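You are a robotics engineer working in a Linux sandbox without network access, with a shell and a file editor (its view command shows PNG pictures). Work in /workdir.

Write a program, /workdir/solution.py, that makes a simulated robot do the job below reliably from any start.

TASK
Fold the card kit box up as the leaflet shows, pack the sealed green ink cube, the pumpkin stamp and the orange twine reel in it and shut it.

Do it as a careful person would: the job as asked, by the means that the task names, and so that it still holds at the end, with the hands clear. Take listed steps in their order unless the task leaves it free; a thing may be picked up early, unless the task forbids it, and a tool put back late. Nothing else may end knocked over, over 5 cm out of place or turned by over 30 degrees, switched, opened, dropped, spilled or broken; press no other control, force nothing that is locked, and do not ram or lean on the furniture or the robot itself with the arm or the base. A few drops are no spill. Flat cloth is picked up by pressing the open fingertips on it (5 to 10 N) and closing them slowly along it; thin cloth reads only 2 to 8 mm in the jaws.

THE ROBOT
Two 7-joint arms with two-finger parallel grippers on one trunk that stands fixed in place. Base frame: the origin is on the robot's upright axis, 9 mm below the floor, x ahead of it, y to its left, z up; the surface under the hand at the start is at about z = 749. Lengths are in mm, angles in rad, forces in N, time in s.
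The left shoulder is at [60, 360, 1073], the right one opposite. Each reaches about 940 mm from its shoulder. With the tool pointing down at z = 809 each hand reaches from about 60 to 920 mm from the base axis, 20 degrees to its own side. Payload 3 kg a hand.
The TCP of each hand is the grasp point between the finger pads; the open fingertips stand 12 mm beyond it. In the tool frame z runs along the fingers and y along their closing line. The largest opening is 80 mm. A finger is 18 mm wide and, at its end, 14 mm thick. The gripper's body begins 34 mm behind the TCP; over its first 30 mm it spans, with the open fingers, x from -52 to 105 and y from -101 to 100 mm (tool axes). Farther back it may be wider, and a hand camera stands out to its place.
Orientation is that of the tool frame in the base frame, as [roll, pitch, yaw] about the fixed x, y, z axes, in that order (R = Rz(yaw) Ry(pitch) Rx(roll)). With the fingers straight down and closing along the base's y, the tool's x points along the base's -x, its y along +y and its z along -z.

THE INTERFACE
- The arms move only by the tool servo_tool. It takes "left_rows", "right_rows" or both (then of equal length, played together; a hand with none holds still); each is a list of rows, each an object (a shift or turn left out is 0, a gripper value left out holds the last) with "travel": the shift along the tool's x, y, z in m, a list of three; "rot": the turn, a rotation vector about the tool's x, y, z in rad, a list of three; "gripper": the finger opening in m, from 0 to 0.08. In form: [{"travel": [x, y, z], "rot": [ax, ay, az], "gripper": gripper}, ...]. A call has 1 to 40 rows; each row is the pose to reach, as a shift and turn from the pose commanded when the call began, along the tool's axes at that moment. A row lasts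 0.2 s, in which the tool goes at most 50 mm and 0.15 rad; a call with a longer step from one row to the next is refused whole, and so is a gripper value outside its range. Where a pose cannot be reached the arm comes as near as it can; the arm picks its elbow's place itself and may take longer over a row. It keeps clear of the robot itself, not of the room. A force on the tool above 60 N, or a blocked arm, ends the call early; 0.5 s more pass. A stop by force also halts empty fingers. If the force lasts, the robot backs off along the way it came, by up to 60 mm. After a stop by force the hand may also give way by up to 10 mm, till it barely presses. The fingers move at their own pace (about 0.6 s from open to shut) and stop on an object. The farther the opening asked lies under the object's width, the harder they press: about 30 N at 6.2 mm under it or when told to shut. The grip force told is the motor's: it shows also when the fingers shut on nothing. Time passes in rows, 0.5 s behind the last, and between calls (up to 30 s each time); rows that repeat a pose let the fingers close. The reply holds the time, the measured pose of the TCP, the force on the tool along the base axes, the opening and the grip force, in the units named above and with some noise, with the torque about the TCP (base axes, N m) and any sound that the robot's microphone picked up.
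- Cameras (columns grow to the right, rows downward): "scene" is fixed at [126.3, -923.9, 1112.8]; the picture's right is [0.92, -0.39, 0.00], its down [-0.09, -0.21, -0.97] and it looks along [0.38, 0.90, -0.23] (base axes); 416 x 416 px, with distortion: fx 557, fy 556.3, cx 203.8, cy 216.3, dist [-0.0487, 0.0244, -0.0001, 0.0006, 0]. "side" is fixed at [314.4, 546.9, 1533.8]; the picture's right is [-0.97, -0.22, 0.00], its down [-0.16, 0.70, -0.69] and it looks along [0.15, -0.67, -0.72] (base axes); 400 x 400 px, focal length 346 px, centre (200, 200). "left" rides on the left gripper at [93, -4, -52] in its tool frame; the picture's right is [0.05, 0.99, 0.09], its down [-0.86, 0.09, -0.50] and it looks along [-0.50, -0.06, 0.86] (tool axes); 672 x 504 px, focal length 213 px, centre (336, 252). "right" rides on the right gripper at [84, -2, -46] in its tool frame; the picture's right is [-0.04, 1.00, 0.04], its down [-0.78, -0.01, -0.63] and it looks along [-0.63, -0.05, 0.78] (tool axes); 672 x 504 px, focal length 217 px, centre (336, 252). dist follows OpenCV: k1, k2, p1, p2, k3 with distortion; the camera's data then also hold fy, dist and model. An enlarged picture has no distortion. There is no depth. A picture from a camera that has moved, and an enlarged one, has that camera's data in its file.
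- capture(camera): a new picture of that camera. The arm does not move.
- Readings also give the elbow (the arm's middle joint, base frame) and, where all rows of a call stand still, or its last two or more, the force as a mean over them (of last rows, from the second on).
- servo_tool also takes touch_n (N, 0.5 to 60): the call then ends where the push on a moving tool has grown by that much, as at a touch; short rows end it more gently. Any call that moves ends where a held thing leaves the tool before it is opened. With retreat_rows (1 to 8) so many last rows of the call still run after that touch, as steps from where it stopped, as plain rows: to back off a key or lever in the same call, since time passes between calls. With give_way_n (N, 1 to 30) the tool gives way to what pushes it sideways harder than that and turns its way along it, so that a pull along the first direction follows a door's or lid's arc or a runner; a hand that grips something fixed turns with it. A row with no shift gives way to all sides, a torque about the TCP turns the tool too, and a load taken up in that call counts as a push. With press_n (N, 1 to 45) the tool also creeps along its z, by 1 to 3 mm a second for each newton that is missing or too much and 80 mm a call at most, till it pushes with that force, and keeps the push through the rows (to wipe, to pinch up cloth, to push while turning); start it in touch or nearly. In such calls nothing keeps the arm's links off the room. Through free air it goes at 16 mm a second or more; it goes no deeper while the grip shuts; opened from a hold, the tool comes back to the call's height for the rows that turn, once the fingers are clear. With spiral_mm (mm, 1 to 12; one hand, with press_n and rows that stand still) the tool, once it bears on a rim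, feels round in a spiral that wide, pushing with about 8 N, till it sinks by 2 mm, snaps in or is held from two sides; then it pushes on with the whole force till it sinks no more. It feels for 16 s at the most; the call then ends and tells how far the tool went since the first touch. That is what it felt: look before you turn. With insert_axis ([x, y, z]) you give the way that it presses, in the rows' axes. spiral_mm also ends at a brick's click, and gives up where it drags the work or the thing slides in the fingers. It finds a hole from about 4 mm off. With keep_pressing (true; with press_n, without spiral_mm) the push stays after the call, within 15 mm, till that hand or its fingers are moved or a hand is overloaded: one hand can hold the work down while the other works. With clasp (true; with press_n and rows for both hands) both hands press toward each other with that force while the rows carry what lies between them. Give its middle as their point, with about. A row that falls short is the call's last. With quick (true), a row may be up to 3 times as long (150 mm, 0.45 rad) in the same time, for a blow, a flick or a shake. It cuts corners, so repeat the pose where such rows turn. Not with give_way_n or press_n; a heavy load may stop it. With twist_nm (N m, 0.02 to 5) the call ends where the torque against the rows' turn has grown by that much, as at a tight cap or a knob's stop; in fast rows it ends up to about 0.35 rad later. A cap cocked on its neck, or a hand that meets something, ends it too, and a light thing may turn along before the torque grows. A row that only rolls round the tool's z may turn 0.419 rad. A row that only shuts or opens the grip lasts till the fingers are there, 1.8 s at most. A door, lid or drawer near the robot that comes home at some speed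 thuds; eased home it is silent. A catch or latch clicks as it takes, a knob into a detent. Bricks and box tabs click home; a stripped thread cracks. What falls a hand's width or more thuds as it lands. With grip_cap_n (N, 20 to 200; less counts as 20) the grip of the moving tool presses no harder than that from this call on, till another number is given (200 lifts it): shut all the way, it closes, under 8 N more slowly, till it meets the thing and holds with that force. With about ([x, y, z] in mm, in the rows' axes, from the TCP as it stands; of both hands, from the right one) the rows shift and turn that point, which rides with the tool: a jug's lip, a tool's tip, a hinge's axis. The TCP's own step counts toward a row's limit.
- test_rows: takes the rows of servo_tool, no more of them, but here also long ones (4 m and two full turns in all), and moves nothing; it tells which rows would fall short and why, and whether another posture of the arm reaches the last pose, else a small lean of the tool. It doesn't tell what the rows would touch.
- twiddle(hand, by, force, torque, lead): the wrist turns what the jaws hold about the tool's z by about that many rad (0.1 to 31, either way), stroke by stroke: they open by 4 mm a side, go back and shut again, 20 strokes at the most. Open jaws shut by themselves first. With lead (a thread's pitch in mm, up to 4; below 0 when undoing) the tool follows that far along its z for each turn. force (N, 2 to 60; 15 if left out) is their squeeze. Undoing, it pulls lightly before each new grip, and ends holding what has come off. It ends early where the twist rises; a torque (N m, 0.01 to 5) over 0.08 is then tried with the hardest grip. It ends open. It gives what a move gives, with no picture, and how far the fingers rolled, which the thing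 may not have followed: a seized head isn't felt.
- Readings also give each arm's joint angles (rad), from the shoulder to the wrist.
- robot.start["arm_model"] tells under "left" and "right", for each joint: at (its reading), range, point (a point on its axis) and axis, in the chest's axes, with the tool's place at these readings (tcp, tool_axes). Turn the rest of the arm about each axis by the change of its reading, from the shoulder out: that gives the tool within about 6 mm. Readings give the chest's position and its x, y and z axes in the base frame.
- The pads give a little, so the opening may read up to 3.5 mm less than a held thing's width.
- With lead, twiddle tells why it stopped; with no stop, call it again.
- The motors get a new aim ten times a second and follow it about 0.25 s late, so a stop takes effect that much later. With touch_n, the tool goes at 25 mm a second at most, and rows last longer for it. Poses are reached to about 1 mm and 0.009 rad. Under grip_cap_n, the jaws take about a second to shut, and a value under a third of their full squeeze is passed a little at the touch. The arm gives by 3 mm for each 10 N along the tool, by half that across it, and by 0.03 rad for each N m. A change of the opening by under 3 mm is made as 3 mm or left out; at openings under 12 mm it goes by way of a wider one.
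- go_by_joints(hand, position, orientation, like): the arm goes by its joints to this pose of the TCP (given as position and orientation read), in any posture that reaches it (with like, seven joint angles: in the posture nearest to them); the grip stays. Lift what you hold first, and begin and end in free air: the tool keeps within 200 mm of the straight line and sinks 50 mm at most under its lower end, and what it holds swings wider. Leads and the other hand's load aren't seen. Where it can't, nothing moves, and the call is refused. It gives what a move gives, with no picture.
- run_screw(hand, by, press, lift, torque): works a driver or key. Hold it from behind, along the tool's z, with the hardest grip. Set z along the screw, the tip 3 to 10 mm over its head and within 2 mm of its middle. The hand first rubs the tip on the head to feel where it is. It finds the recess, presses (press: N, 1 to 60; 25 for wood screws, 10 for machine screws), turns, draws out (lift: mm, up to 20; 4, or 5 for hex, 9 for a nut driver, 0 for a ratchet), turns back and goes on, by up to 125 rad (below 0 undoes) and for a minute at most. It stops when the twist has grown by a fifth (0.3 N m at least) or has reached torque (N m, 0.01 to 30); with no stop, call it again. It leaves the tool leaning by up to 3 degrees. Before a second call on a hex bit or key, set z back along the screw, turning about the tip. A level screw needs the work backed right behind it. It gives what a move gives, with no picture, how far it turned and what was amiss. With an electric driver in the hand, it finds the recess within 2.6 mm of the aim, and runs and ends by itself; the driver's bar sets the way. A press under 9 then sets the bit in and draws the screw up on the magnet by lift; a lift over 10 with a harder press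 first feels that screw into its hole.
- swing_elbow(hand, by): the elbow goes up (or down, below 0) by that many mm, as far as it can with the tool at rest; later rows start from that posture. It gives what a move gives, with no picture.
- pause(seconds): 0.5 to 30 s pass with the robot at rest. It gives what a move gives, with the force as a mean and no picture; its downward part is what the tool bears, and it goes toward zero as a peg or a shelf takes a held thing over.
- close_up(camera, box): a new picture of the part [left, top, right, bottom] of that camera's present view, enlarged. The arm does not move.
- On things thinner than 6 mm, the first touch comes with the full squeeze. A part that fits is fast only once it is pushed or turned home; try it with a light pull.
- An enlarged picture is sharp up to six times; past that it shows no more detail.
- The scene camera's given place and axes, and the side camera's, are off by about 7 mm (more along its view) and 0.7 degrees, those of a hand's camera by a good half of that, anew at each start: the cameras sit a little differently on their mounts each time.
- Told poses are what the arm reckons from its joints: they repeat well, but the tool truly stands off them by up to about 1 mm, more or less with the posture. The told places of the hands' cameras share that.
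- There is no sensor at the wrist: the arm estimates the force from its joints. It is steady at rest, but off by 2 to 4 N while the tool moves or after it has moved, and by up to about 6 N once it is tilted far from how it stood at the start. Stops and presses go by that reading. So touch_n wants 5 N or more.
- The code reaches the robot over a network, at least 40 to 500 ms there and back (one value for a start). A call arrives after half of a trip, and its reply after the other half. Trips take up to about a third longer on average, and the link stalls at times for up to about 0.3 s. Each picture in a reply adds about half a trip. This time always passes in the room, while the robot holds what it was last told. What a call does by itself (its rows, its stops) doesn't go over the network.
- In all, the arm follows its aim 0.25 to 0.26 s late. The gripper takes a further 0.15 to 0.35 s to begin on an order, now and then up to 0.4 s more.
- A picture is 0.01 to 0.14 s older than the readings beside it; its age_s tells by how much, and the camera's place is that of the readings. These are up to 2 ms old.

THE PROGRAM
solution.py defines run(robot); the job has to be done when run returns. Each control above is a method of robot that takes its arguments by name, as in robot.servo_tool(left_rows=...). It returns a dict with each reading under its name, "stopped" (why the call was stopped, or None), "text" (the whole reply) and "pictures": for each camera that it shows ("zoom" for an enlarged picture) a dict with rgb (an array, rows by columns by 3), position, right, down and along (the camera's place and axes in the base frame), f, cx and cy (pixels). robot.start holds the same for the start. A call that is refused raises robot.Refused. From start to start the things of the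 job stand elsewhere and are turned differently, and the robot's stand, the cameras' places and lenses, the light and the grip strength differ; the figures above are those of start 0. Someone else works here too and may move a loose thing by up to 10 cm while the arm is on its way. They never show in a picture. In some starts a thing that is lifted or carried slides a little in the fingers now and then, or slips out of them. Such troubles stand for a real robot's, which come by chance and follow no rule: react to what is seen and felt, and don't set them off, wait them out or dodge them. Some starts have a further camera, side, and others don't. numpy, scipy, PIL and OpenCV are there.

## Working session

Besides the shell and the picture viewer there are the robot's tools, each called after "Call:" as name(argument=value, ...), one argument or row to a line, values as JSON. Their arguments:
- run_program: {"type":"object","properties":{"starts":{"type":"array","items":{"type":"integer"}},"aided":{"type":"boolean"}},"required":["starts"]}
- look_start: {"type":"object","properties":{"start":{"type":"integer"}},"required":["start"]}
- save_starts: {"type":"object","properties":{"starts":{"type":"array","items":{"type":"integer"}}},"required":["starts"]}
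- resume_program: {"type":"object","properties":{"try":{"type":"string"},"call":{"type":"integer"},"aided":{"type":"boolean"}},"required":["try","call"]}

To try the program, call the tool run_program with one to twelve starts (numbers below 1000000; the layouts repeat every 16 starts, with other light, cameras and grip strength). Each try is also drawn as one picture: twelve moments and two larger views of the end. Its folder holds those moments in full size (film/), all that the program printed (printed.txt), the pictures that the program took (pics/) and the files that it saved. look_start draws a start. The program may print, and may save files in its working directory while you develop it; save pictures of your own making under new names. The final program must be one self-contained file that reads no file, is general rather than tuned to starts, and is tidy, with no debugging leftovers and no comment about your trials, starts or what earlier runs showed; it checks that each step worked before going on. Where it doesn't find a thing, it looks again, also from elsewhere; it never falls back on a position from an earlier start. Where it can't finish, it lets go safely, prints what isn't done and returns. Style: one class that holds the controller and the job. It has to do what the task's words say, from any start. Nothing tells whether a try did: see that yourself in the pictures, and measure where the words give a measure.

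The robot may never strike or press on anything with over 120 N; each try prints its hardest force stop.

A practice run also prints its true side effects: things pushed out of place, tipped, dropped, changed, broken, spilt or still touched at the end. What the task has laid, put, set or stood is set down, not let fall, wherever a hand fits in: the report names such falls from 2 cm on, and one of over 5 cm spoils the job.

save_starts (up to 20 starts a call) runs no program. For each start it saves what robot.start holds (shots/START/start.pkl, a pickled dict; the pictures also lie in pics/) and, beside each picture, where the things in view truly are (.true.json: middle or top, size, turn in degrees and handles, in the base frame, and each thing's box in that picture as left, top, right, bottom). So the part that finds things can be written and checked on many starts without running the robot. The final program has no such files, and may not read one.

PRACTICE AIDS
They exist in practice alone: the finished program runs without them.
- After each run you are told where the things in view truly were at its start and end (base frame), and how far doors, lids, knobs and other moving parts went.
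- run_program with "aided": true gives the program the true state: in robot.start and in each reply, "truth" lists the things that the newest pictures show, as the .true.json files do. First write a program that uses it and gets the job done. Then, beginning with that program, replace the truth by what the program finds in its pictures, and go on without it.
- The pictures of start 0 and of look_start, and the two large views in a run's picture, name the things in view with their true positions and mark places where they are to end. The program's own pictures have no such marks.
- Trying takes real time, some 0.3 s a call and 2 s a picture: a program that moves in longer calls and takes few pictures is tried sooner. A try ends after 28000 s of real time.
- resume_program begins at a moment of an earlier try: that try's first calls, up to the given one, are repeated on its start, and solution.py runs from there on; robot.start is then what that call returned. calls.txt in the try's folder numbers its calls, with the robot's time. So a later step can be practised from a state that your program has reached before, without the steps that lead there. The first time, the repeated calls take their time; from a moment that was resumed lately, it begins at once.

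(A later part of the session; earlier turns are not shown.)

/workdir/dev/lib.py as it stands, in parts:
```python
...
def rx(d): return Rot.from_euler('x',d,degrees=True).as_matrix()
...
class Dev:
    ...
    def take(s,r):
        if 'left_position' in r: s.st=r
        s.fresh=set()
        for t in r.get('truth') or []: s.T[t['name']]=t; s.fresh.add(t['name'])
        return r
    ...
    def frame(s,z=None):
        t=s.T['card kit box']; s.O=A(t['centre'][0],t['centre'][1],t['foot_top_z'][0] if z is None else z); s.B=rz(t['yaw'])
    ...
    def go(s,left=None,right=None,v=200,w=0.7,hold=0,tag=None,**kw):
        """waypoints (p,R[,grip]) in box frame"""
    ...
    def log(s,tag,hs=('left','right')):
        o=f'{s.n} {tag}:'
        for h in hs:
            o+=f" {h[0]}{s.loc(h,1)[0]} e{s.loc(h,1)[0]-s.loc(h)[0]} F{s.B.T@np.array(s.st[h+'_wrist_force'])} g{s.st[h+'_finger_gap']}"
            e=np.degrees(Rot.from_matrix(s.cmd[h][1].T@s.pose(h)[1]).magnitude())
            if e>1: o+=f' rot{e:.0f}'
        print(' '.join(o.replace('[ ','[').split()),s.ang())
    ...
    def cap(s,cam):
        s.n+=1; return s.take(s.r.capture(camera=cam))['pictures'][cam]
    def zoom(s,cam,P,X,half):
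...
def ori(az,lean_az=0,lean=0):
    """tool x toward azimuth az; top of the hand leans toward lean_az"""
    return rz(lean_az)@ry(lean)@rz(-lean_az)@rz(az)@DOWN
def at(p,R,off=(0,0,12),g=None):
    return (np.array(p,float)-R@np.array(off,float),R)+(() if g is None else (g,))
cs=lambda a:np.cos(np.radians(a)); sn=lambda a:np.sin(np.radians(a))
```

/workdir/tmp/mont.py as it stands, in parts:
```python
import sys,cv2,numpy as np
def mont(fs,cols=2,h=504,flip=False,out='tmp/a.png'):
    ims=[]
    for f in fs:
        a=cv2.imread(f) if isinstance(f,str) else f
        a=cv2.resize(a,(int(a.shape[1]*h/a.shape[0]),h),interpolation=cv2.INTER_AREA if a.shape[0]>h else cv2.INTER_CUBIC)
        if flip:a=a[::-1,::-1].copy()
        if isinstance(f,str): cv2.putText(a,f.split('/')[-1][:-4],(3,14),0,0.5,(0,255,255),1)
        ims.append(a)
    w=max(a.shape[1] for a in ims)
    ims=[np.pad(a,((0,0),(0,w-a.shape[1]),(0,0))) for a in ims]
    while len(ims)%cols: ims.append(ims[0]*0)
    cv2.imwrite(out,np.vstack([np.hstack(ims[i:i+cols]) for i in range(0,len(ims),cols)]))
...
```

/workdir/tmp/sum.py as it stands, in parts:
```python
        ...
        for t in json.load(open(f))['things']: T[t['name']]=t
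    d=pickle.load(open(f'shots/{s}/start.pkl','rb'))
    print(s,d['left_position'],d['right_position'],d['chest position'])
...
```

Call:
resume_program(
  try="005_start6",
  call=11,
  aided=true,
)

```text
start 6: the program ran to its end; ended at 68 s after 23 calls; force stops 0; side effects: kit box is still touched; picture: runs/007_start6/film.png
truly, at the start (base frame, mm): card kit box middle [590.0, 144.0, 737.0], turned 73.0 degrees; sealed green ink cube middle [547.0, -152.0, 749.0], turned 78.0 degrees; card kit box inside top [589.0, 144.0, 738.0], turned 73.0 degrees; pumpkin stamp middle [629.0, -154.0, 751.0], turned 32.0 degrees; orange twine reel middle [705.0, -152.0, 752.0], turned 168.0 degrees; card kit box back wall middle [507.0, 170.0, 737.0], turned to -0.0 degrees (shut 90.0, open 0.0); card kit box right back ear middle [536.0, 262.0, 737.0], turned to 0.0 degrees (shut 90.0, open 0.0); card kit box lid middle [429.0, 194.0, 737.0], turned to -0.0 degrees (shut 90.0, open 0.0); card kit box right lid wing middle [452.0, 278.0, 737.0], turned to 0.0 degrees (shut 90.0, open 0.0); card kit box left back ear middle [479.0, 77.0, 737.0], turned to 0.0 degrees (shut 90.0, open 0.0); card kit box right side middle [619.0, 237.0, 737.0], turned to 0.0 degrees (shut 90.0, open 0.0); card kit box left lid wing middle [400.0, 111.0, 737.0], turned to 0.0 degrees (shut 90.0, open 0.0); card kit box left side middle [562.0, 51.0, 737.0], turned to 0.0 degrees (shut 90.0, open 0.0); card kit box lid flap middle [355.0, 217.0, 737.0], turned to 0.0 degrees (shut 90.0, open 0.0); kit goods tray middle [638.0, -133.0, 740.0], turned 85.0 degrees; card kit box front wall middle [674.0, 118.0, 737.0], turned to -0.0 degrees (shut 90.0, open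 0.0)
truly, at the end (base frame, mm): card kit box middle [591.0, 145.0, 737.0], turned 73.0 degrees; sealed green ink cube middle [547.0, -152.0, 749.0], turned 78.0 degrees; card kit box inside top [590.0, 145.0, 738.0], turned 73.0 degrees; pumpkin stamp middle [629.0, -154.0, 751.0], turned 32.0 degrees; orange twine reel middle [705.0, -152.0, 752.0], turned 168.0 degrees; card kit box right side middle [620.0, 238.0, 737.0], turned to 0.8 degrees (shut 90.0, open 0.0); card kit box front wall middle [675.0, 119.0, 737.0], turned to 0.0 degrees (shut 90.0, open 0.0); card kit box right back ear middle [537.0, 263.0, 737.0], turned to 0.0 degrees (shut 90.0, open 0.0); card kit box wall top middle [698.0, 112.0, 737.0], turned to -0.0 degrees (shut 90.0, open 0.0); card kit box left side middle [563.0, 52.0, 737.0], turned to 0.0 degrees (shut 90.0, open 0.0); card kit box back wall middle [508.0, 171.0, 737.0], turned to 0.0 degrees (shut 90.0, open 0.0); card kit box inner wall middle [720.0, 105.0, 737.0], turned to -0.0 degrees (shut 90.0, open 0.0); card kit box left front ear middle [648.0, 26.0, 737.0], turned to 0.0 degrees (shut 90.0, open 0.0); card kit box right front ear middle [705.0, 211.0, 737.0], turned to 0.0 degrees (shut 90.0, open 0.0); card kit box left back ear middle [480.0, 78.0, 737.0], turned to 0.0 degrees (shut 90.0, open 0.0); card kit box right lid wing middle [453.0, 279.0, 737.0], turned to 0.0 degrees (shut 90.0, open 0.0)
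truly, parts that move: card kit box back wall turns from 90 (shut) to 0 (open) degrees: -0 at the start, -0 to -0 on the way, 0 at the end; card kit box right back ear turns from 90 (shut) to 0 (open) degrees: 0 at the start, 0 to 0 on the way, 0 at the end; card kit box lid turns from 90 (shut) to 0 (open) degrees: -0 at the start, -0 to -0 on the way, -0 at the end; card kit box right lid wing turns from 90 (shut) to 0 (open) degrees: 0 at the start, 0 to 0 on the way, 0 at the end; card kit box left back ear turns from 90 (shut) to 0 (open) degrees: 0 at the start, 0 to 0 on the way, 0 at the end; card kit box right side turns from 90 (shut) to 0 (open) degrees: 0 at the start, 0 to 3.4 on the way, 0.8 at the end; card kit box left lid wing turns from 90 (shut) to 0 (open) degrees: 0 at the start, 0 to 0 on the way, 0 at the end; card kit box left side turns from 90 (shut) to 0 (open) degrees: 0 at the start, 0 to 0 on the way, 0 at the end
3 hold: l[130.2 20.5 13.2] e[-0.5 0.5 0.7] F[1. -3.5 1. ] g40.0 r[-4. -20.3 17.1] e[0.1 -0.3 5.8] F[-1.5 1.1 12.4] g40.0 | box[591, 145, 737],73,0
4 u118.5: l[127.2 20.9 13. ] e[-0. 0.9 0.5] F[2.6 -2.3 -0.4] g40.0 | Rs=0
5 u116.5: l[127. 20.9 13. ] e[1.8 0.9 0.5] F[6.1 -1.5 -0.4] g39.8 | 
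6 a5: l[126.7 20.9 15.5] e[2. 0.9 -0.2] F[6.4 -0.4 -2.8] g39.8 | Rs=3 box[591, 144, 737],73,0
7 a10: l[124.2 20.3 19.1] e[-0.1 0.3 0.3] F[2.7 -1.4 -3. ] g40.0 | Rs=1
8 a20: l[122.5 20.2 25. ] e[-0.3 0.2 0.1] F[-0.5 -1.2 -1.7] g40.0 | box[591, 145, 737],73,0
9 a30: l[119.6 20.7 30.8] e[-0.5 0.7 0.1] F[-0.2 -1.5 -1.8] g40.0 | 
10 a45: l[114.2 20.3 38.5] e[0. 0.3 0.3] F[1.9 -2.2 -2.6] g40.0 | 
11 a60: l[106.1 20.8 44.3] e[-0.2 0.8 0.3] F[-0.8 -1.5 -0.7] g40.0 | 
13 back: l[123. 20.6 31.8] e[-0.7 0.6 -0.2] F[-0.1 -0.1 -0.1] g40.0 | 
14 wait: l[123.1 20.5 31.9] e[-0.6 0.5 -0.1] F[-0.1 -0. -0.1] g40.0 | 
15 in: l[108.4 20.4 38.1] e[-0.3 0.4 0.1] F[2. 0.3 -1.2] g40.0 | 
16 90: l[86. 20.8 41.5] e[-0.7 0.8 -0.5] F[2. -0.4 1. ] g40.0 | 
18 back: l[112.7 20.7 40.1] e[-1. 0.7 0.1] F[-0.9 -2.8 -0.5] g40.0 | 
19 wait: l[112.7 20.7 40.1] e[-1. 0.7 0.1] F[-0.9 -2.8 -0.5] g40.0 | 
20 120: l[71.6 20.5 40.4] e[-0.1 0.5 0.4] F[2.3 -1.1 -2.2] g40.0 | 
21 back: l[113.5 20.7 40.3] e[-0.2 0.7 0.3] F[-2.5 -0.4 -0.1] g40.0 | 
22 wait: l[113.4 20.6 40.3] e[-0.3 0.6 0.3] F[-2.6 -0.5 -0.1] g40.0 |
```

```bash
cd /workdir
cat > dev/e3.py <<'E'
def run(robot):
    d=Dev(robot); d.frame(735.3)
    RH=ori(-90,-90,20)
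    RL=rx(-4)@ori(90,0,4.5)  # tool x=+v, tool y=+u
    RL=ori(90,0,4.5)
    off=(0,23,12)
    d.go(right=at((0,-250,200),ori(180),g=70),left=at((100,100,200),ori(135),g=46))
    d.go(right=at((0,-35,100),RH),left=at((125,35,100),RL,off))
    d.cap('left');d.cap('right')
    d.go(right=at((0,-35,15),RH),left=at((125,35,15),RL,off),v=100)
    d.go(right=at((0,-35,-1),RH),left=at((122,35,1.4),RL,off),v=20,tag='hold')
    for u in(118.5,116): d.go(left=at((u,35,1.4),RL,off),hold=2,tag=f'u{u}')
    for a in(5,10,20,30,45,60):
        r=39
        d.go(left=at((76.5+r*cs(a)+1.5*sn(a),35,1.4+r*sn(a)*.92),RL,off),v=15,hold=2,tag=f'a{a}')
    d.cap('left')
    d.go(left=at((115,35,20),RL,off),v=15,hold=2,tag='back')
    d.go(left=at((115,35,20),RL,off),v=15,hold=20,tag='wait')
    d.go(left=at((100,35,26),RL,off),v=25,hold=2,tag='in')
    d.go(left=at((78,35,30),RL,off),v=25,hold=2,tag='90')
    d.cap('left')
    d.go(left=at((105,35,28),RL,off),v=25,hold=2,tag='back')
    d.go(left=at((105,35,28),RL,off),v=25,hold=30,tag='wait')
    d.go(left=at((63,35,28),RL,off),v=25,hold=2,tag='120')
    d.go(left=at((100,35,28),RL,off),v=25,hold=2,tag='back')
    d.go(left=at((100,35,28),RL,off),v=25,hold=30,tag='wait')
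    d.cap('left')
E
cat dev/lib.py dev/e3.py > solution.py
```

```text
(no output)
```

Call:
run_program(
  starts=[1],
  aided=true,
)

```text
start 1: the program ran to its end; ended at 60 s after 26 calls; force stops 0; side effects: kit box is still touched; picture: runs/008_start1/film.png
truly, at the start (base frame, mm): card kit box middle [438.0, 200.0, 737.0], turned 0.0 degrees; sealed green ink cube middle [403.0, -104.0, 750.0], turned -125.0 degrees; card kit box inside top [438.0, 202.0, 738.0], turned 0.0 degrees; pumpkin stamp middle [492.0, -105.0, 751.0], turned 155.0 degrees; orange twine reel middle [568.0, -84.0, 752.0], turned -177.0 degrees; card kit box right side middle [535.0, 199.0, 737.0], turned to 0.0 degrees (shut 90.0, open 0.0); card kit box right back ear middle [535.0, 286.0, 737.0], turned to 0.0 degrees (shut 90.0, open 0.0); card kit box right front ear middle [535.0, 111.0, 737.0], turned to -0.0 degrees (shut 90.0, open 0.0); kit box leaflet middle [839.0, 225.0, 868.0], turned -72.0 degrees; kit goods tray middle [489.0, -88.0, 741.0], turned -98.0 degrees; card kit box back wall middle [438.0, 287.0, 737.0], turned to -0.0 degrees (shut 90.0, open 0.0); card kit box front wall middle [438.0, 113.0, 737.0], turned to -0.0 degrees (shut 90.0, open 0.0); card kit box right lid wing middle [526.0, 371.0, 737.0], turned to 0.0 degrees (shut 90.0, open 0.0); card kit box wall top middle [438.0, 89.0, 737.0], turned to -0.0 degrees (shut 90.0, open 0.0); card kit box inner wall middle [437.0, 65.0, 737.0], turned to 0.0 degrees (shut 90.0, open 0.0); card kit box lid middle [439.0, 369.0, 737.0], turned to -0.0 degrees (shut 90.0, open 0.0)
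truly, at the end (base frame, mm): card kit box middle [438.0, 201.0, 737.0], turned 0.0 degrees; sealed green ink cube middle [403.0, -104.0, 750.0], turned -125.0 degrees; card kit box inside top [438.0, 202.0, 738.0], turned 0.0 degrees; pumpkin stamp middle [492.0, -105.0, 751.0], turned 155.0 degrees; orange twine reel middle [568.0, -84.0, 752.0], turned -177.0 degrees; card kit box front wall middle [438.0, 113.0, 737.0], turned to 0.0 degrees (shut 90.0, open 0.0); card kit box right side middle [535.0, 200.0, 737.0], turned to 0.1 degrees (shut 90.0, open 0.0); card kit box right back ear middle [535.0, 287.0, 737.0], turned to -0.0 degrees (shut 90.0, open 0.0); card kit box wall top middle [438.0, 89.0, 737.0], turned to -0.0 degrees (shut 90.0, open 0.0); card kit box inner wall middle [438.0, 66.0, 737.0], turned to -0.0 degrees (shut 90.0, open 0.0); card kit box back wall middle [438.0, 288.0, 737.0], turned to 0.0 degrees (shut 90.0, open 0.0); card kit box left side middle [341.0, 201.0, 737.0], turned to 0.0 degrees (shut 90.0, open 0.0); card kit box right front ear middle [535.0, 112.0, 737.0], turned to 0.0 degrees (shut 90.0, open 0.0); card kit box left front ear middle [341.0, 112.0, 737.0], turned to 0.0 degrees (shut 90.0, open 0.0); card kit box right lid wing middle [526.0, 372.0, 737.0], turned to -0.0 degrees (shut 90.0, open 0.0); card kit box left back ear middle [342.0, 287.0, 737.0], turned to 0.0 degrees (shut 90.0, open 0.0)
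truly, parts that move: card kit box right side turns from 90 (shut) to 0 (open) degrees: 0 at the start, 0 to 5.2 on the way, 0.1 at the end; card kit box right back ear turns from 90 (shut) to 0 (open) degrees: 0 at the start, 0 to 0 on the way, -0 at the end; card kit box right front ear turns from 90 (shut) to 0 (open) degrees: -0 at the start, -0 to -0 on the way, 0 at the end; card kit box back wall turns from 90 (shut) to 0 (open) degrees: -0 at the start, -0 to -0 on the way, 0 at the end; card kit box front wall turns from 90 (shut) to 0 (open) degrees: -0 at the start, -0 to -0 on the way, 0 at the end; card kit box right lid wing turns from 90 (shut) to 0 (open) degrees: 0 at the start, 0 to 0 on the way, -0 at the end; card kit box wall top turns from 90 (shut) to 0 (open) degrees: -0 at the start, -0 to -0 on the way, -0 at the end; card kit box inner wall turns from 90 (shut) to 0 (open) degrees: 0 at the start, 0 to 0 on the way, -0 at the end
6 hold: l[99.3 34.5 16. ] e[-0.7 -0.5 0.8] F[2.4 0.4 -1.6] g46.0 r[-0.2 -38.4 17.7] e[-0.2 0.7 7.4] F[-3.2 -3.1 17.4] g70.2 | box[438, 200, 737],0,0
7 u118.5: l[95.8 34.6 15.6] e[-0.7 -0.4 0.4] F[2.2 0. 1.1] g46.0 | 
8 u116: l[95. 34.5 16.1] e[1. -0.5 0.9] F[3.8 2. -0.5] g46.4 | Rs=1
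9 a5: l[94.6 34.9 19.1] e[1.1 -0.1 0.8] F[3.5 -0.3 -1. ] g46.4 | Rs=5
10 a10: l[92.9 34.4 21.8] e[-0.3 -0.6 0.4] F[0.6 -0.1 0.3] g46.0 | Rs=0
11 a20: l[91.2 35.3 28.4] e[-0.5 0.3 1. ] F[-0.2 1.5 0.2] g46.0 | 
12 a30: l[88.4 34.9 33.1] e[-0.6 -0.1 -0. ] F[0. -1.9 -1.1] g46.0 | 
13 a45: l[82.5 34.7 40.7] e[-0.7 -0.3 0.2] F[0.6 0.7 -1.1] g46.0 | 
14 a60: l[74.5 34.9 46.6] e[-0.8 -0.1 0.4] F[0.9 1.5 -0.6] g46.0 | 
16 back: l[92.3 34.8 34.3] e[-0.7 -0.2 0.5] F[-0.2 -0.9 -0.6] g46.0 | 
17 wait: l[92.3 34.8 34.3] e[-0.7 -0.2 0.5] F[-0.2 -1. -0.6] g46.0 | box[438, 201, 737],0,0
18 in: l[77.6 34.7 40. ] e[-0.4 -0.3 0.2] F[1.6 -0.6 0.5] g46.0 | 
19 90: l[55.6 34.7 44.6] e[-0.4 -0.3 0.8] F[0.7 -0.8 -2.2] g46.0 | 
21 back: l[82.1 34.6 42.1] e[-0.9 -0.4 0.3] F[-0.2 0.8 0.3] g46.0 | 
22 wait: l[82.1 34.6 42.1] e[-0.9 -0.4 0.3] F[-0.2 0.6 0.4] g46.0 | 
23 120: l[40.6 34.7 42.5] e[-0.4 -0.3 0.7] F[0.2 0.2 0.4] g46.0 | 
24 back: l[77.8 35.3 42.4] e[-0.2 0.3 0.6] F[-0.2 0.4 0.7] g46.0 | 
25 wait: l[77.8 35.3 42.5] e[-0.2 0.3 0.7] F[-0.3 0.3 0.7] g46.0 |
```

```bash
cd /workdir; cat > dev/e3.py <<'E'
def run(robot):
    d=Dev(robot); d.frame(735.3)
    RH=ori(-90,-90,20)
    RL=ori(90,0,3.5)
    off=(0,35,12)
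    d.go(right=at((0,-35,-1),RH),left=at((122,35,12),RL,off,70),v=20,hold=2)
    d.go(left=at((122,35,-1),RL,off),v=20,hold=2,tag='tab')
    for u in(116,113): d.go(left=at((u,35,-.5),RL,off),hold=2,tag=f'u{u}')
    for a in(5,10,20,30,45,60):
        r=36
        d.go(left=at((76.5+r*cs(a)+1*sn(a),35,.5+r*sn(a)),RL,off),v=15,hold=2,tag=f'a{a}')
    d.cap('left')
    d.go(left=at((118,35,30),RL,off),v=15,hold=2,tag='back')
    d.go(left=at((118,35,10),RL,off),v=15,hold=20,tag='wait')
    d.go(left=at((100,35,20),RL,off),v=25,hold=2,tag='in')
    d.go(left=at((78,35,30),RL,off),v=25,hold=2,tag='90')
    d.cap('left')
    d.go(left=at((105,35,28),RL,off),v=25,hold=2,tag='back')
    d.go(left=at((105,35,28),RL,off),v=25,hold=30,tag='wait')
    d.go(left=at((63,35,28),RL,off),v=25,hold=2,tag='120')
    d.go(left=at((100,35,28),RL,off),v=25,hold=2,tag='back')
    d.go(left=at((100,35,28),RL,off),v=25,hold=30,tag='wait')
    d.cap('left')
E
cat dev/lib.py dev/e3.py > solution.py
```

```text
(no output)
```

Call:
resume_program(
  try="008_start1",
  call=5,
  aided=true,
)

```text
start 1: the program ran to its end; ended at 63 s after 22 calls; force stops 0; side effects: kit box is still touched; picture: runs/009_start1/film.png
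truly, at the start (base frame, mm): card kit box middle [438.0, 200.0, 737.0], turned 0.0 degrees; sealed green ink cube middle [403.0, -104.0, 750.0], turned -125.0 degrees; card kit box inside top [438.0, 202.0, 738.0], turned 0.0 degrees; pumpkin stamp middle [492.0, -105.0, 751.0], turned 155.0 degrees; orange twine reel middle [568.0, -84.0, 752.0], turned -177.0 degrees; card kit box right side middle [535.0, 199.0, 737.0], turned to 0.0 degrees (shut 90.0, open 0.0); card kit box right back ear middle [535.0, 286.0, 737.0], turned to 0.0 degrees (shut 90.0, open 0.0); card kit box right front ear middle [535.0, 111.0, 737.0], turned to -0.0 degrees (shut 90.0, open 0.0); kit box leaflet middle [839.0, 225.0, 868.0], turned -72.0 degrees; kit goods tray middle [489.0, -88.0, 741.0], turned -98.0 degrees; card kit box back wall middle [438.0, 287.0, 737.0], turned to -0.0 degrees (shut 90.0, open 0.0); card kit box front wall middle [438.0, 113.0, 737.0], turned to -0.0 degrees (shut 90.0, open 0.0); card kit box right lid wing middle [526.0, 371.0, 737.0], turned to 0.0 degrees (shut 90.0, open 0.0); card kit box wall top middle [438.0, 89.0, 737.0], turned to -0.0 degrees (shut 90.0, open 0.0); card kit box inner wall middle [437.0, 65.0, 737.0], turned to 0.0 degrees (shut 90.0, open 0.0); card kit box lid middle [439.0, 369.0, 737.0], turned to -0.0 degrees (shut 90.0, open 0.0)
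truly, at the end (base frame, mm): card kit box middle [438.0, 201.0, 737.0], turned 0.0 degrees; sealed green ink cube middle [403.0, -104.0, 750.0], turned -125.0 degrees; card kit box inside top [438.0, 202.0, 738.0], turned 0.0 degrees; pumpkin stamp middle [492.0, -105.0, 751.0], turned 155.0 degrees; orange twine reel middle [568.0, -84.0, 752.0], turned -177.0 degrees; card kit box front wall middle [437.0, 113.0, 737.0], turned to 0.0 degrees (shut 90.0, open 0.0); card kit box right side middle [535.0, 201.0, 740.0], turned to 8.1 degrees (shut 90.0, open 0.0); card kit box right back ear middle [534.0, 287.0, 740.0], turned to 0.0 degrees (shut 90.0, open 0.0); card kit box wall top middle [437.0, 90.0, 737.0], turned to -0.0 degrees (shut 90.0, open 0.0); card kit box back wall middle [438.0, 288.0, 737.0], turned to 0.0 degrees (shut 90.0, open 0.0); card kit box inner wall middle [437.0, 66.0, 737.0], turned to -0.0 degrees (shut 90.0, open 0.0); card kit box left side middle [340.0, 201.0, 737.0], turned to 0.0 degrees (shut 90.0, open 0.0); card kit box right front ear middle [534.0, 112.0, 740.0], turned to 0.0 degrees (shut 90.0, open 0.0); card kit box left front ear middle [340.0, 112.0, 737.0], turned to 0.0 degrees (shut 90.0, open 0.0); card kit box right lid wing middle [525.0, 372.0, 737.0], turned to 0.0 degrees (shut 90.0, open 0.0); card kit box lid middle [438.0, 370.0, 737.0], turned to -0.0 degrees (shut 90.0, open 0.0)
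truly, parts that move: card kit box right side turns from 90 (shut) to 0 (open) degrees: 0 at the start, 0 to 26.3 on the way, 8.1 at the end; card kit box right back ear turns from 90 (shut) to 0 (open) degrees: 0 at the start, 0 to 0 on the way, 0 at the end; card kit box right front ear turns from 90 (shut) to 0 (open) degrees: -0 at the start, -0 to -0 on the way, 0 at the end; card kit box back wall turns from 90 (shut) to 0 (open) degrees: -0 at the start, -0 to -0 on the way, 0 at the end; card kit box front wall turns from 90 (shut) to 0 (open) degrees: -0 at the start, -0 to -0 on the way, 0 at the end; card kit box right lid wing turns from 90 (shut) to 0 (open) degrees: 0 at the start, 0 to 0 on the way, 0 at the end; card kit box wall top turns from 90 (shut) to 0 (open) degrees: -0 at the start, -0 to -0 on the way, -0 at the end; card kit box inner wall turns from 90 (shut) to 0 (open) degrees: 0 at the start, 0 to 0 on the way, -0 at the end
2 tab: l[88.3 34.4 14.8] e[0.5 -0.6 1.7] F[-0.6 1. 3.7] g69.8 | box[438, 200, 737],0,0
3 u116: l[83.2 35.3 14.9] e[1.4 0.3 1.3] F[4.2 -0.8 2.2] g70.2 | 
4 u113: l[81.3 35.7 15. ] e[2.5 0.7 1.4] F[7.5 1. 0.4] g71.0 | box[437, 200, 737],0,0
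5 a5: l[80.8 36.1 18.3] e[2.6 1.1 0.5] F[8.1 1.1 -2.5] g71.0 | Rs=5
6 a10: l[80.6 36.3 20.6] e[2.7 1.3 -0.3] F[6.3 0.5 -2.6] g71.0 | Rs=8
7 a20: l[79.2 36.3 26.5] e[2.7 1.3 -0.4] F[8.1 2. -1.1] g71.0 | Rs=16
8 a30: l[76.5 36.2 33. ] e[2.5 1.2 0.4] F[8.7 1.9 -1.3] g71.0 | Rs=26
9 a45: l[68.7 35.2 40.1] e[0.2 0.2 0. ] F[1.1 1.8 -1.4] g69.8 | Rs=8 box[437, 201, 737],0,0
10 a60: l[61.3 34.5 45.8] e[0.1 -0.5 0. ] F[1.9 -0.2 -0.6] g69.8 | 
12 back: l[83.7 35.3 43.9] e[-0.1 0.3 -0.2] F[-0.7 -0.8 -1.7] g69.8 | 
13 wait: l[84. 35.3 24.4] e[0.2 0.3 0.3] F[0.1 0.8 1.5] g69.8 | 
14 in: l[66. 34.8 34.3] e[0.2 -0.2 0.2] F[0.6 -0.2 -1.6] g69.8 | 
15 90: l[44.3 34.9 44.1] e[0.5 -0.1 -0. ] F[1.9 -0.4 -0.5] g69.8 | 
17 back: l[70.9 35. 41.8] e[0.1 0. -0.3] F[-1.6 -1.4 -0.3] g69.8 | 
18 wait: l[70.9 35. 41.9] e[0.1 0. -0.2] F[-1.8 -1.4 -0.1] g69.8 | 
19 120: l[28.7 35.2 42.1] e[-0.1 0.2 -0. ] F[-0.5 -0.5 0.7] g69.8 | 
20 back: l[66. 34.5 41.9] e[0.2 -0.5 -0.2] F[-1.8 -0.4 1.3] g69.8 | 
21 wait: l[66. 34.5 42. ] e[0.2 -0.5 -0.1] F[-1.8 -0.5 1.1] g69.8 | box[438, 201, 737],0,0
```

```bash
cd /workdir
cat > dev/e3.py <<'E'
def run(robot):
    d=Dev(robot); d.frame(735.3)
    RH=ori(-90,-90,20)
    RL=ori(90,0,5)
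    off=(0,35,12)
    d.go(left=[at((124,35,28),RL,off,70),at((124,35,1),RL,off,70)],v=40,hold=2)
    d.go(left=at((114,35,1),RL,off),hold=2,tag=f'u')
    for a in(20,45,60):
        r=37
        d.go(left=at((76.5+r*cs(a)+1*sn(a),35,-4+r*sn(a)),RL,off),v=25,hold=2,tag=f'a{a}')
    d.go(left=at((122,35,10),RL,off),v=25,hold=2,tag='back')
    d.go(left=at((122,35,10),RL,off),v=25,hold=30,tag='wait')
    d.go(left=[at((108,35,10),RL,off),at((98,35,20),RL,off),at((78,35,30),RL,off)],v=25,hold=2,tag='90')
    d.cap('left')
    d.go(left=at((112,35,18),RL,off),v=25,hold=2,tag='back')
    d.go(left=at((112,35,18),RL,off),v=25,hold=30,tag='wait')
    d.go(left=at((78,35,30),RL,off),v=25,hold=100,tag='90 long')
    d.go(left=at((112,35,18),RL,off),v=25,hold=2,tag='back')
    d.go(left=[at((78,35,30),RL,off),at((62,35,28),RL,off)],v=25,hold=2,tag='120')
    d.go(left=at((100,35,28),RL,off),v=25,hold=2,tag='back')
    d.go(left=[at((62,35,28),RL,off),at((53,35,25),RL,off)],v=25,hold=2,tag='135')
    d.go(left=[at((62,35,28),RL,off),at((100,35,28),RL,off)],v=25,hold=2,tag='back')
    d.go(left=[at((62,35,28),RL,off),at((47,35,17),RL,off)],v=25,hold=2,tag='155')
    d.go(left=[at((62,35,28),RL,off),at((100,35,28),RL,off)],v=25,hold=2,tag='back')
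    d.go(left=at((100,35,28),RL,off),v=25,hold=100,tag='wait')
    d.cap('left')
E
cat dev/lib.py dev/e3.py > solution.py; tail -2 runs/009_start1/calls.txt
```

```text
26 62.7 s servo_tool
27 63.0 s capture
```

Call:
resume_program(
  try="009_start1",
  call=17,
  aided=true,
)

```text
start 1: the program ran to its end; ended at 132 s after 25 calls; force stops 0; side effects: kit box is still touched; picture: runs/010_start1/film.png
truly, at the start (base frame, mm): card kit box middle [438.0, 200.0, 737.0], turned 0.0 degrees; sealed green ink cube middle [403.0, -104.0, 750.0], turned -125.0 degrees; card kit box inside top [438.0, 202.0, 738.0], turned 0.0 degrees; pumpkin stamp middle [492.0, -105.0, 751.0], turned 155.0 degrees; orange twine reel middle [568.0, -84.0, 752.0], turned -177.0 degrees; card kit box right side middle [535.0, 199.0, 737.0], turned to 0.0 degrees (shut 90.0, open 0.0); card kit box right back ear middle [535.0, 286.0, 737.0], turned to 0.0 degrees (shut 90.0, open 0.0); card kit box right front ear middle [535.0, 111.0, 737.0], turned to -0.0 degrees (shut 90.0, open 0.0); kit box leaflet middle [839.0, 225.0, 868.0], turned -72.0 degrees; kit goods tray middle [489.0, -88.0, 741.0], turned -98.0 degrees; card kit box back wall middle [438.0, 287.0, 737.0], turned to -0.0 degrees (shut 90.0, open 0.0); card kit box front wall middle [438.0, 113.0, 737.0], turned to -0.0 degrees (shut 90.0, open 0.0); card kit box right lid wing middle [526.0, 371.0, 737.0], turned to 0.0 degrees (shut 90.0, open 0.0); card kit box wall top middle [438.0, 89.0, 737.0], turned to -0.0 degrees (shut 90.0, open 0.0); card kit box inner wall middle [437.0, 65.0, 737.0], turned to 0.0 degrees (shut 90.0, open 0.0); card kit box lid middle [439.0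, 369.0, 737.0], turned to -0.0 degrees (shut 90.0, open 0.0)
truly, at the end (base frame, mm): card kit box middle [432.0, 200.0, 737.0], turned 4.0 degrees; sealed green ink cube middle [403.0, -104.0, 750.0], turned -125.0 degrees; card kit box inside top [432.0, 201.0, 738.0], turned 4.0 degrees; pumpkin stamp middle [492.0, -105.0, 751.0], turned 155.0 degrees; orange twine reel middle [568.0, -84.0, 752.0], turned -177.0 degrees; card kit box right side middle [518.0, 205.0, 755.0], turned to 63.3 degrees (shut 90.0, open 0.0); card kit box front wall middle [438.0, 112.0, 737.0], turned to 0.0 degrees (shut 90.0, open 0.0); card kit box right back ear middle [512.0, 291.0, 755.0], turned to 0.0 degrees (shut 90.0, open 0.0); card kit box wall top middle [439.0, 89.0, 737.0], turned to -0.0 degrees (shut 90.0, open 0.0); card kit box right front ear middle [523.0, 116.0, 755.0], turned to 0.0 degrees (shut 90.0, open 0.0); card kit box inner wall middle [441.0, 65.0, 737.0], turned to -0.0 degrees (shut 90.0, open 0.0); card kit box back wall middle [426.0, 287.0, 737.0], turned to 0.0 degrees (shut 90.0, open 0.0); card kit box left side middle [335.0, 193.0, 737.0], turned to 0.0 degrees (shut 90.0, open 0.0); card kit box left front ear middle [341.0, 105.0, 737.0], turned to 0.0 degrees (shut 90.0, open 0.0); card kit box right lid wing middle [508.0, 377.0, 737.0], turned to 0.0 degrees (shut 90.0, open 0.0); card kit box left back ear middle [330.0, 280.0, 737.0], turned to 0.0 degrees (shut 90.0, open 0.0)
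truly, parts that move: card kit box right side turns from 90 (shut) to 0 (open) degrees: 0 at the start, 0 to 111.4 on the way, 63.3 at the end; card kit box right back ear turns from 90 (shut) to 0 (open) degrees: 0 at the start, 0 to 0 on the way, 0 at the end; card kit box right front ear turns from 90 (shut) to 0 (open) degrees: -0 at the start, -0 to -0 on the way, 0 at the end; card kit box back wall turns from 90 (shut) to 0 (open) degrees: -0 at the start, -0 to -0 on the way, 0 at the end; card kit box front wall turns from 90 (shut) to 0 (open) degrees: -0 at the start, -0 to 0.1 on the way, 0 at the end; card kit box right lid wing turns from 90 (shut) to 0 (open) degrees: 0 at the start, 0 to 0 on the way, 0 at the end; card kit box wall top turns from 90 (shut) to 0 (open) degrees: -0 at the start, -0 to -0 on the way, -0 at the end; card kit box inner wall turns from 90 (shut) to 0 (open) degrees: 0 at the start, 0 to 0 on the way, -0 at the end
2 u: l[82.2 34.5 17.4] e[2. -0.5 1.4] F[5.1 -0.3 -1.9] g70.6 | Rs=9 box[437, 201, 737],0,0
3 a20: l[80.3 34.4 24.6] e[2.5 -0.6 0.9] F[7.1 1.3 -0.5] g70.6 | Rs=20
4 a45: l[72.5 34.7 38.7] e[3. -0.3 1.5] F[6. 1.2 -0.4] g70.6 | Rs=42
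5 a60: l[65.1 34.7 45.2] e[3.1 -0.3 2.2] F[7.6 1.2 1.5] g70.6 | Rs=56
6 back: l[87.9 34.8 25.9] e[-0.3 -0.2 0.9] F[-0.1 -0.1 0.3] g69.8 | Rs=27
7 wait: l[87.9 34.8 25.9] e[-0.3 -0.2 0.9] F[-0.2 0.1 0.3] g69.8 | 
8 90: l[45.8 34.5 46.3] e[1.6 -0.5 1.3] F[4.6 0.3 -0.3] g70.6 | Rs=86
10 back: l[78.4 34.7 33.2] e[0.2 -0.3 0.2] F[-0.5 0.3 -0.3] g69.8 | Rs=44
11 wait: l[78.4 34.8 33.3] e[0.2 -0.2 0.3] F[-0.5 0.3 -0.5] g69.8 | 
14 90 long: l[45.8 34.3 45.7] e[1.6 -0.7 0.7] F[5.2 -0.6 0.2] g70.6 | Rs=86
15 back: l[78.7 35. 33.5] e[0.5 0. 0.5] F[-1.8 -0.8 -0.8] g69.8 | Rs=50
16 120: l[31.2 35. 43.5] e[3. 0. 0.5] F[9.8 1.6 -3. ] g71.0 | Rs=111 box[436, 201, 737],1,0
17 back: l[66.2 34.4 43. ] e[0. -0.6 -0. ] F[-1. 0.9 -0.2] g69.8 | Rs=58
18 135: l[24.6 35.8 42.9] e[5.4 0.8 2.9] F[13.6 1.7 3.2] g71.0 rot1 | Rs=110 fw=0 box[430, 199, 737],4,0
19 back: l[66.2 34.7 43.7] e[0. -0.3 0.7] F[0.5 -0.6 0.5] g69.8 | Rs=61 fw=0 box[432, 199, 737],3,0
20 155: l[23.9 34.2 41.8] e[10.7 -0.8 9.8] F[20.5 -0.1 15.4] g71.0 rot2 | Rs=111 box[430, 199, 737],4,0
21 back: l[66.1 34.1 43. ] e[-0.1 -0.9 -0. ] F[-0.7 1.1 -0.2] g69.8 | Rs=63 box[431, 199, 737],4,0
24 wait: l[66.2 34.1 43.1] e[0. -0.9 0.1] F[-0.4 1.2 -0.2] g69.8 | box[432, 200, 737],4,0
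```

```bash
cd /workdir
cat > dev/e3.py <<'E'
def run(robot):
    d=Dev(robot); d.frame(735.3)
    RL=ori(90,0,5)
    off=(0,35,12)
    for n in (1,3,6):
        d.go(left=at((63,35,28),RL,off),v=50,hold=2,tag='110')
        for i in range(n): d.take(robot.pause(seconds=30))
        d.log('held',['left'])
        d.go(left=at((100,35,28),RL,off),v=50,hold=2,tag='back')
    for i in range(3):
        d.go(left=[at((63,35,28),RL,off),at((63,35,28),RL,off),at((100,35,28),RL,off)]*5,v=80,hold=2,tag='cyc')
    for i in range(3):
        d.take(robot.pause(seconds=30));d.log('rest',['left'])
E
cat dev/lib.py dev/e3.py > solution.py; tail -2 runs/010_start1/calls.txt
```

```text
41 131.2 s servo_tool
42 131.5 s capture
```

Call:
resume_program(
  try="010_start1",
  call=42,
  aided=true,
)

```text
start 1: the program ran to its end; ended at 569 s after 22 calls; force stops 0; side effects: kit box is still touched; picture: runs/011_start1/film.png
truly, at the start (base frame, mm): card kit box middle [438.0, 200.0, 737.0], turned 0.0 degrees; sealed green ink cube middle [403.0, -104.0, 750.0], turned -125.0 degrees; card kit box inside top [438.0, 202.0, 738.0], turned 0.0 degrees; pumpkin stamp middle [492.0, -105.0, 751.0], turned 155.0 degrees; orange twine reel middle [568.0, -84.0, 752.0], turned -177.0 degrees; card kit box right side middle [535.0, 199.0, 737.0], turned to 0.0 degrees (shut 90.0, open 0.0); card kit box right back ear middle [535.0, 286.0, 737.0], turned to 0.0 degrees (shut 90.0, open 0.0); card kit box right front ear middle [535.0, 111.0, 737.0], turned to -0.0 degrees (shut 90.0, open 0.0); kit box leaflet middle [839.0, 225.0, 868.0], turned -72.0 degrees; kit goods tray middle [489.0, -88.0, 741.0], turned -98.0 degrees; card kit box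 back wall middle [438.0, 287.0, 737.0], turned to -0.0 degrees (shut 90.0, open 0.0); card kit box front wall middle [438.0, 113.0, 737.0], turned to -0.0 degrees (shut 90.0, open 0.0); card kit box right lid wing middle [526.0, 371.0, 737.0], turned to 0.0 degrees (shut 90.0, open 0.0); card kit box wall top middle [438.0, 89.0, 737.0], turned to -0.0 degrees (shut 90.0, open 0.0); card kit box inner wall middle [437.0, 65.0, 737.0], turned to 0.0 degrees (shut 90.0, open 0.0); card kit box lid middle [439.0, 369.0, 737.0], turned to -0.0 degrees (shut 90.0, open 0.0)
truly, at the end (base frame, mm): card kit box middle [431.0, 200.0, 737.0], turned 6.0 degrees; sealed green ink cube middle [403.0, -104.0, 750.0], turned -125.0 degrees; card kit box inside top [431.0, 202.0, 738.0], turned 6.0 degrees; pumpkin stamp middle [492.0, -105.0, 751.0], turned 155.0 degrees; orange twine reel middle [568.0, -84.0, 752.0], turned -177.0 degrees; card kit box right side middle [516.0, 209.0, 755.0], turned to 63.3 degrees (shut 90.0, open 0.0); card kit box front wall middle [439.0, 113.0, 737.0], turned to 0.0 degrees (shut 90.0, open 0.0); card kit box right back ear middle [507.0, 295.0, 755.0], turned to 0.0 degrees (shut 90.0, open 0.0); card kit box wall top middle [442.0, 90.0, 737.0], turned to -0.0 degrees (shut 90.0, open 0.0); card kit box right front ear middle [525.0, 120.0, 755.0], turned to 0.0 degrees (shut 90.0, open 0.0); card kit box back wall middle [422.0, 287.0, 737.0], turned to 0.0 degrees (shut 90.0, open 0.0); card kit box inner wall middle [444.0, 66.0, 737.0], turned to -0.0 degrees (shut 90.0, open 0.0); card kit box left side middle [334.0, 191.0, 737.0], turned to 0.0 degrees (shut 90.0, open 0.0); card kit box left front ear middle [343.0, 102.0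, 737.0], turned to 0.0 degrees (shut 90.0, open 0.0); card kit box right lid wing middle [501.0, 380.0, 737.0], turned to 0.0 degrees (shut 90.0, open 0.0); card kit box lid middle [414.0, 369.0, 737.0], turned to -0.0 degrees (shut 90.0, open 0.0)
truly, parts that move: card kit box right side turns from 90 (shut) to 0 (open) degrees: 0 at the start, 0 to 111.4 on the way, 63.3 at the end; card kit box right back ear turns from 90 (shut) to 0 (open) degrees: 0 at the start, 0 to 0 on the way, 0 at the end; card kit box right front ear turns from 90 (shut) to 0 (open) degrees: -0 at the start, -0 to -0 on the way, 0 at the end; card kit box back wall turns from 90 (shut) to 0 (open) degrees: -0 at the start, -0 to -0 on the way, 0 at the end; card kit box front wall turns from 90 (shut) to 0 (open) degrees: -0 at the start, -0 to 0.1 on the way, 0 at the end; card kit box right lid wing turns from 90 (shut) to 0 (open) degrees: 0 at the start, 0 to 0 on the way, 0 at the end; card kit box wall top turns from 90 (shut) to 0 (open) degrees: -0 at the start, -0 to -0 on the way, -0 at the end; card kit box inner wall turns from 90 (shut) to 0 (open) degrees: 0 at the start, 0 to 0 on the way, -0 at the end
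1 110: l[32.1 35.7 43.8] e[2.9 0.7 0.8] F[9.9 -2.2 -2.4] g71.0 | Rs=108 box[430, 200, 737],5,0
1 held: l[31.6 36. 43.9] e[2.4 1. 0.9] F[8.4 -1.2 -1.7] g71.0 | 
2 back: l[65.8 36.1 43.2] e[-0.4 1.1 0.2] F[-1. 1.5 0.3] g69.8 | Rs=63 box[431, 200, 737],5,0
3 110: l[31.9 36.3 43.3] e[2.7 1.3 0.3] F[10.3 0.8 -3.5] g71.0 | Rs=108 box[430, 200, 737],5,0
3 held: l[31.3 36.2 43.5] e[2.1 1.2 0.5] F[8.3 0.8 -2.1] g71.0 | Rs=108
4 back: l[66. 35.7 43.5] e[-0.2 0.7 0.5] F[-1.4 -0.2 -0.6] g69.8 | Rs=63
5 110: l[31.7 35.9 43.2] e[2.5 0.9 0.2] F[8.3 0. -4.4] g71.0 | Rs=108
5 held: l[30.9 36.2 43.6] e[1.7 1.2 0.6] F[6.7 0.1 -2.3] g70.6 | Rs=108 box[429, 200, 737],6,0
6 back: l[66.3 36.3 43.1] e[0.1 1.3 0.1] F[-0.1 -0.6 -0.4] g69.8 | Rs=63 box[430, 200, 737],6,0
7 cyc: l[66.4 36. 43.3] e[0.2 1. 0.3] F[-0.6 -0.4 0.6] g69.8 | box[429, 200, 737],6,0
8 cyc: l[66.2 36.1 43.2] e[-0. 1.1 0.2] F[-2.8 0.3 0.7] g69.8 | 
9 cyc: l[66.2 35.9 43.4] e[-0. 0.9 0.4] F[-1.6 -0.7 -0.1] g69.8 | 
9 rest: l[66.2 35.9 43.4] e[-0. 0.9 0.4] F[-1.6 -0.8 0.1] g69.8 | box[430, 200, 737],6,0
9 rest: l[66.3 35.9 43.4] e[0.1 0.9 0.4] F[-1.6 -0.7 -0.1] g69.8 | 
9 rest: l[66.3 35.9 43.4] e[0.1 0.9 0.4] F[-1.7 -0.7 -0.2] g69.8 | box[431, 200, 737],6,0
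```

```bash
cd /workdir
cat > tmp/top.py <<'E'
import pickle,cv2,numpy as np
ims=[]
S=0.27
ys,xs=np.meshgrid(np.arange(700,-500,-1/S),np.arange(1000,100,-1/S))
Z=[749,735,741,731,730,748,735,732,732,734,746,745,744,736,741,746]
for s in range(16):
    d=pickle.load(open(f'shots/{s}/start.pkl','rb'))
    X=np.dstack([xs,ys,xs*0+Z[s]]);acc=np.zeros(xs.shape+(3,),'uint8')
    for c in('scene','side','right','left'):
        p=d['pictures'].get(c)
        if p is None: continue
        q=X-p['position'];z=q@p['along'];x=p['cx']+p['f']*(q@p['right'])/z;y=p['cy']+p['f']*(q@p['down'])/z
        h,w=p['rgb'].shape[:2]
        m=(z>0)&(x>0)&(x<w-1)&(y>0)&(y<(h-1 if c[0]=='s' else 335))
        acc[m]=cv2.remap(p['rgb'],x.astype('f'),y.astype('f'),1)[m]
    for x in(200,400,600,800): cv2.line(acc,(0,int((1000-x)*S)),(999,int((1000-x)*S)),(0,255,255) if x==400 else (0,0,255))
    for y in(400,200,0,-200): cv2.line(acc,(int((700-y)*S),0),(int((700-y)*S),999),(0,255,255) if y==0 else (0,0,255))
    cv2.putText(acc,str(s),(3,15),0,.6,(255,255,0),2)
    ims.append(np.pad(acc,((0,3),(0,3),(0,0))))
cv2.imwrite('tmp/a.png',np.vstack([np.hstack(ims[i:i+4]) for i in range(0,16,4)])[:,:,::-1])
E
python3 tmp/top.py
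```

```text
(no output)
```

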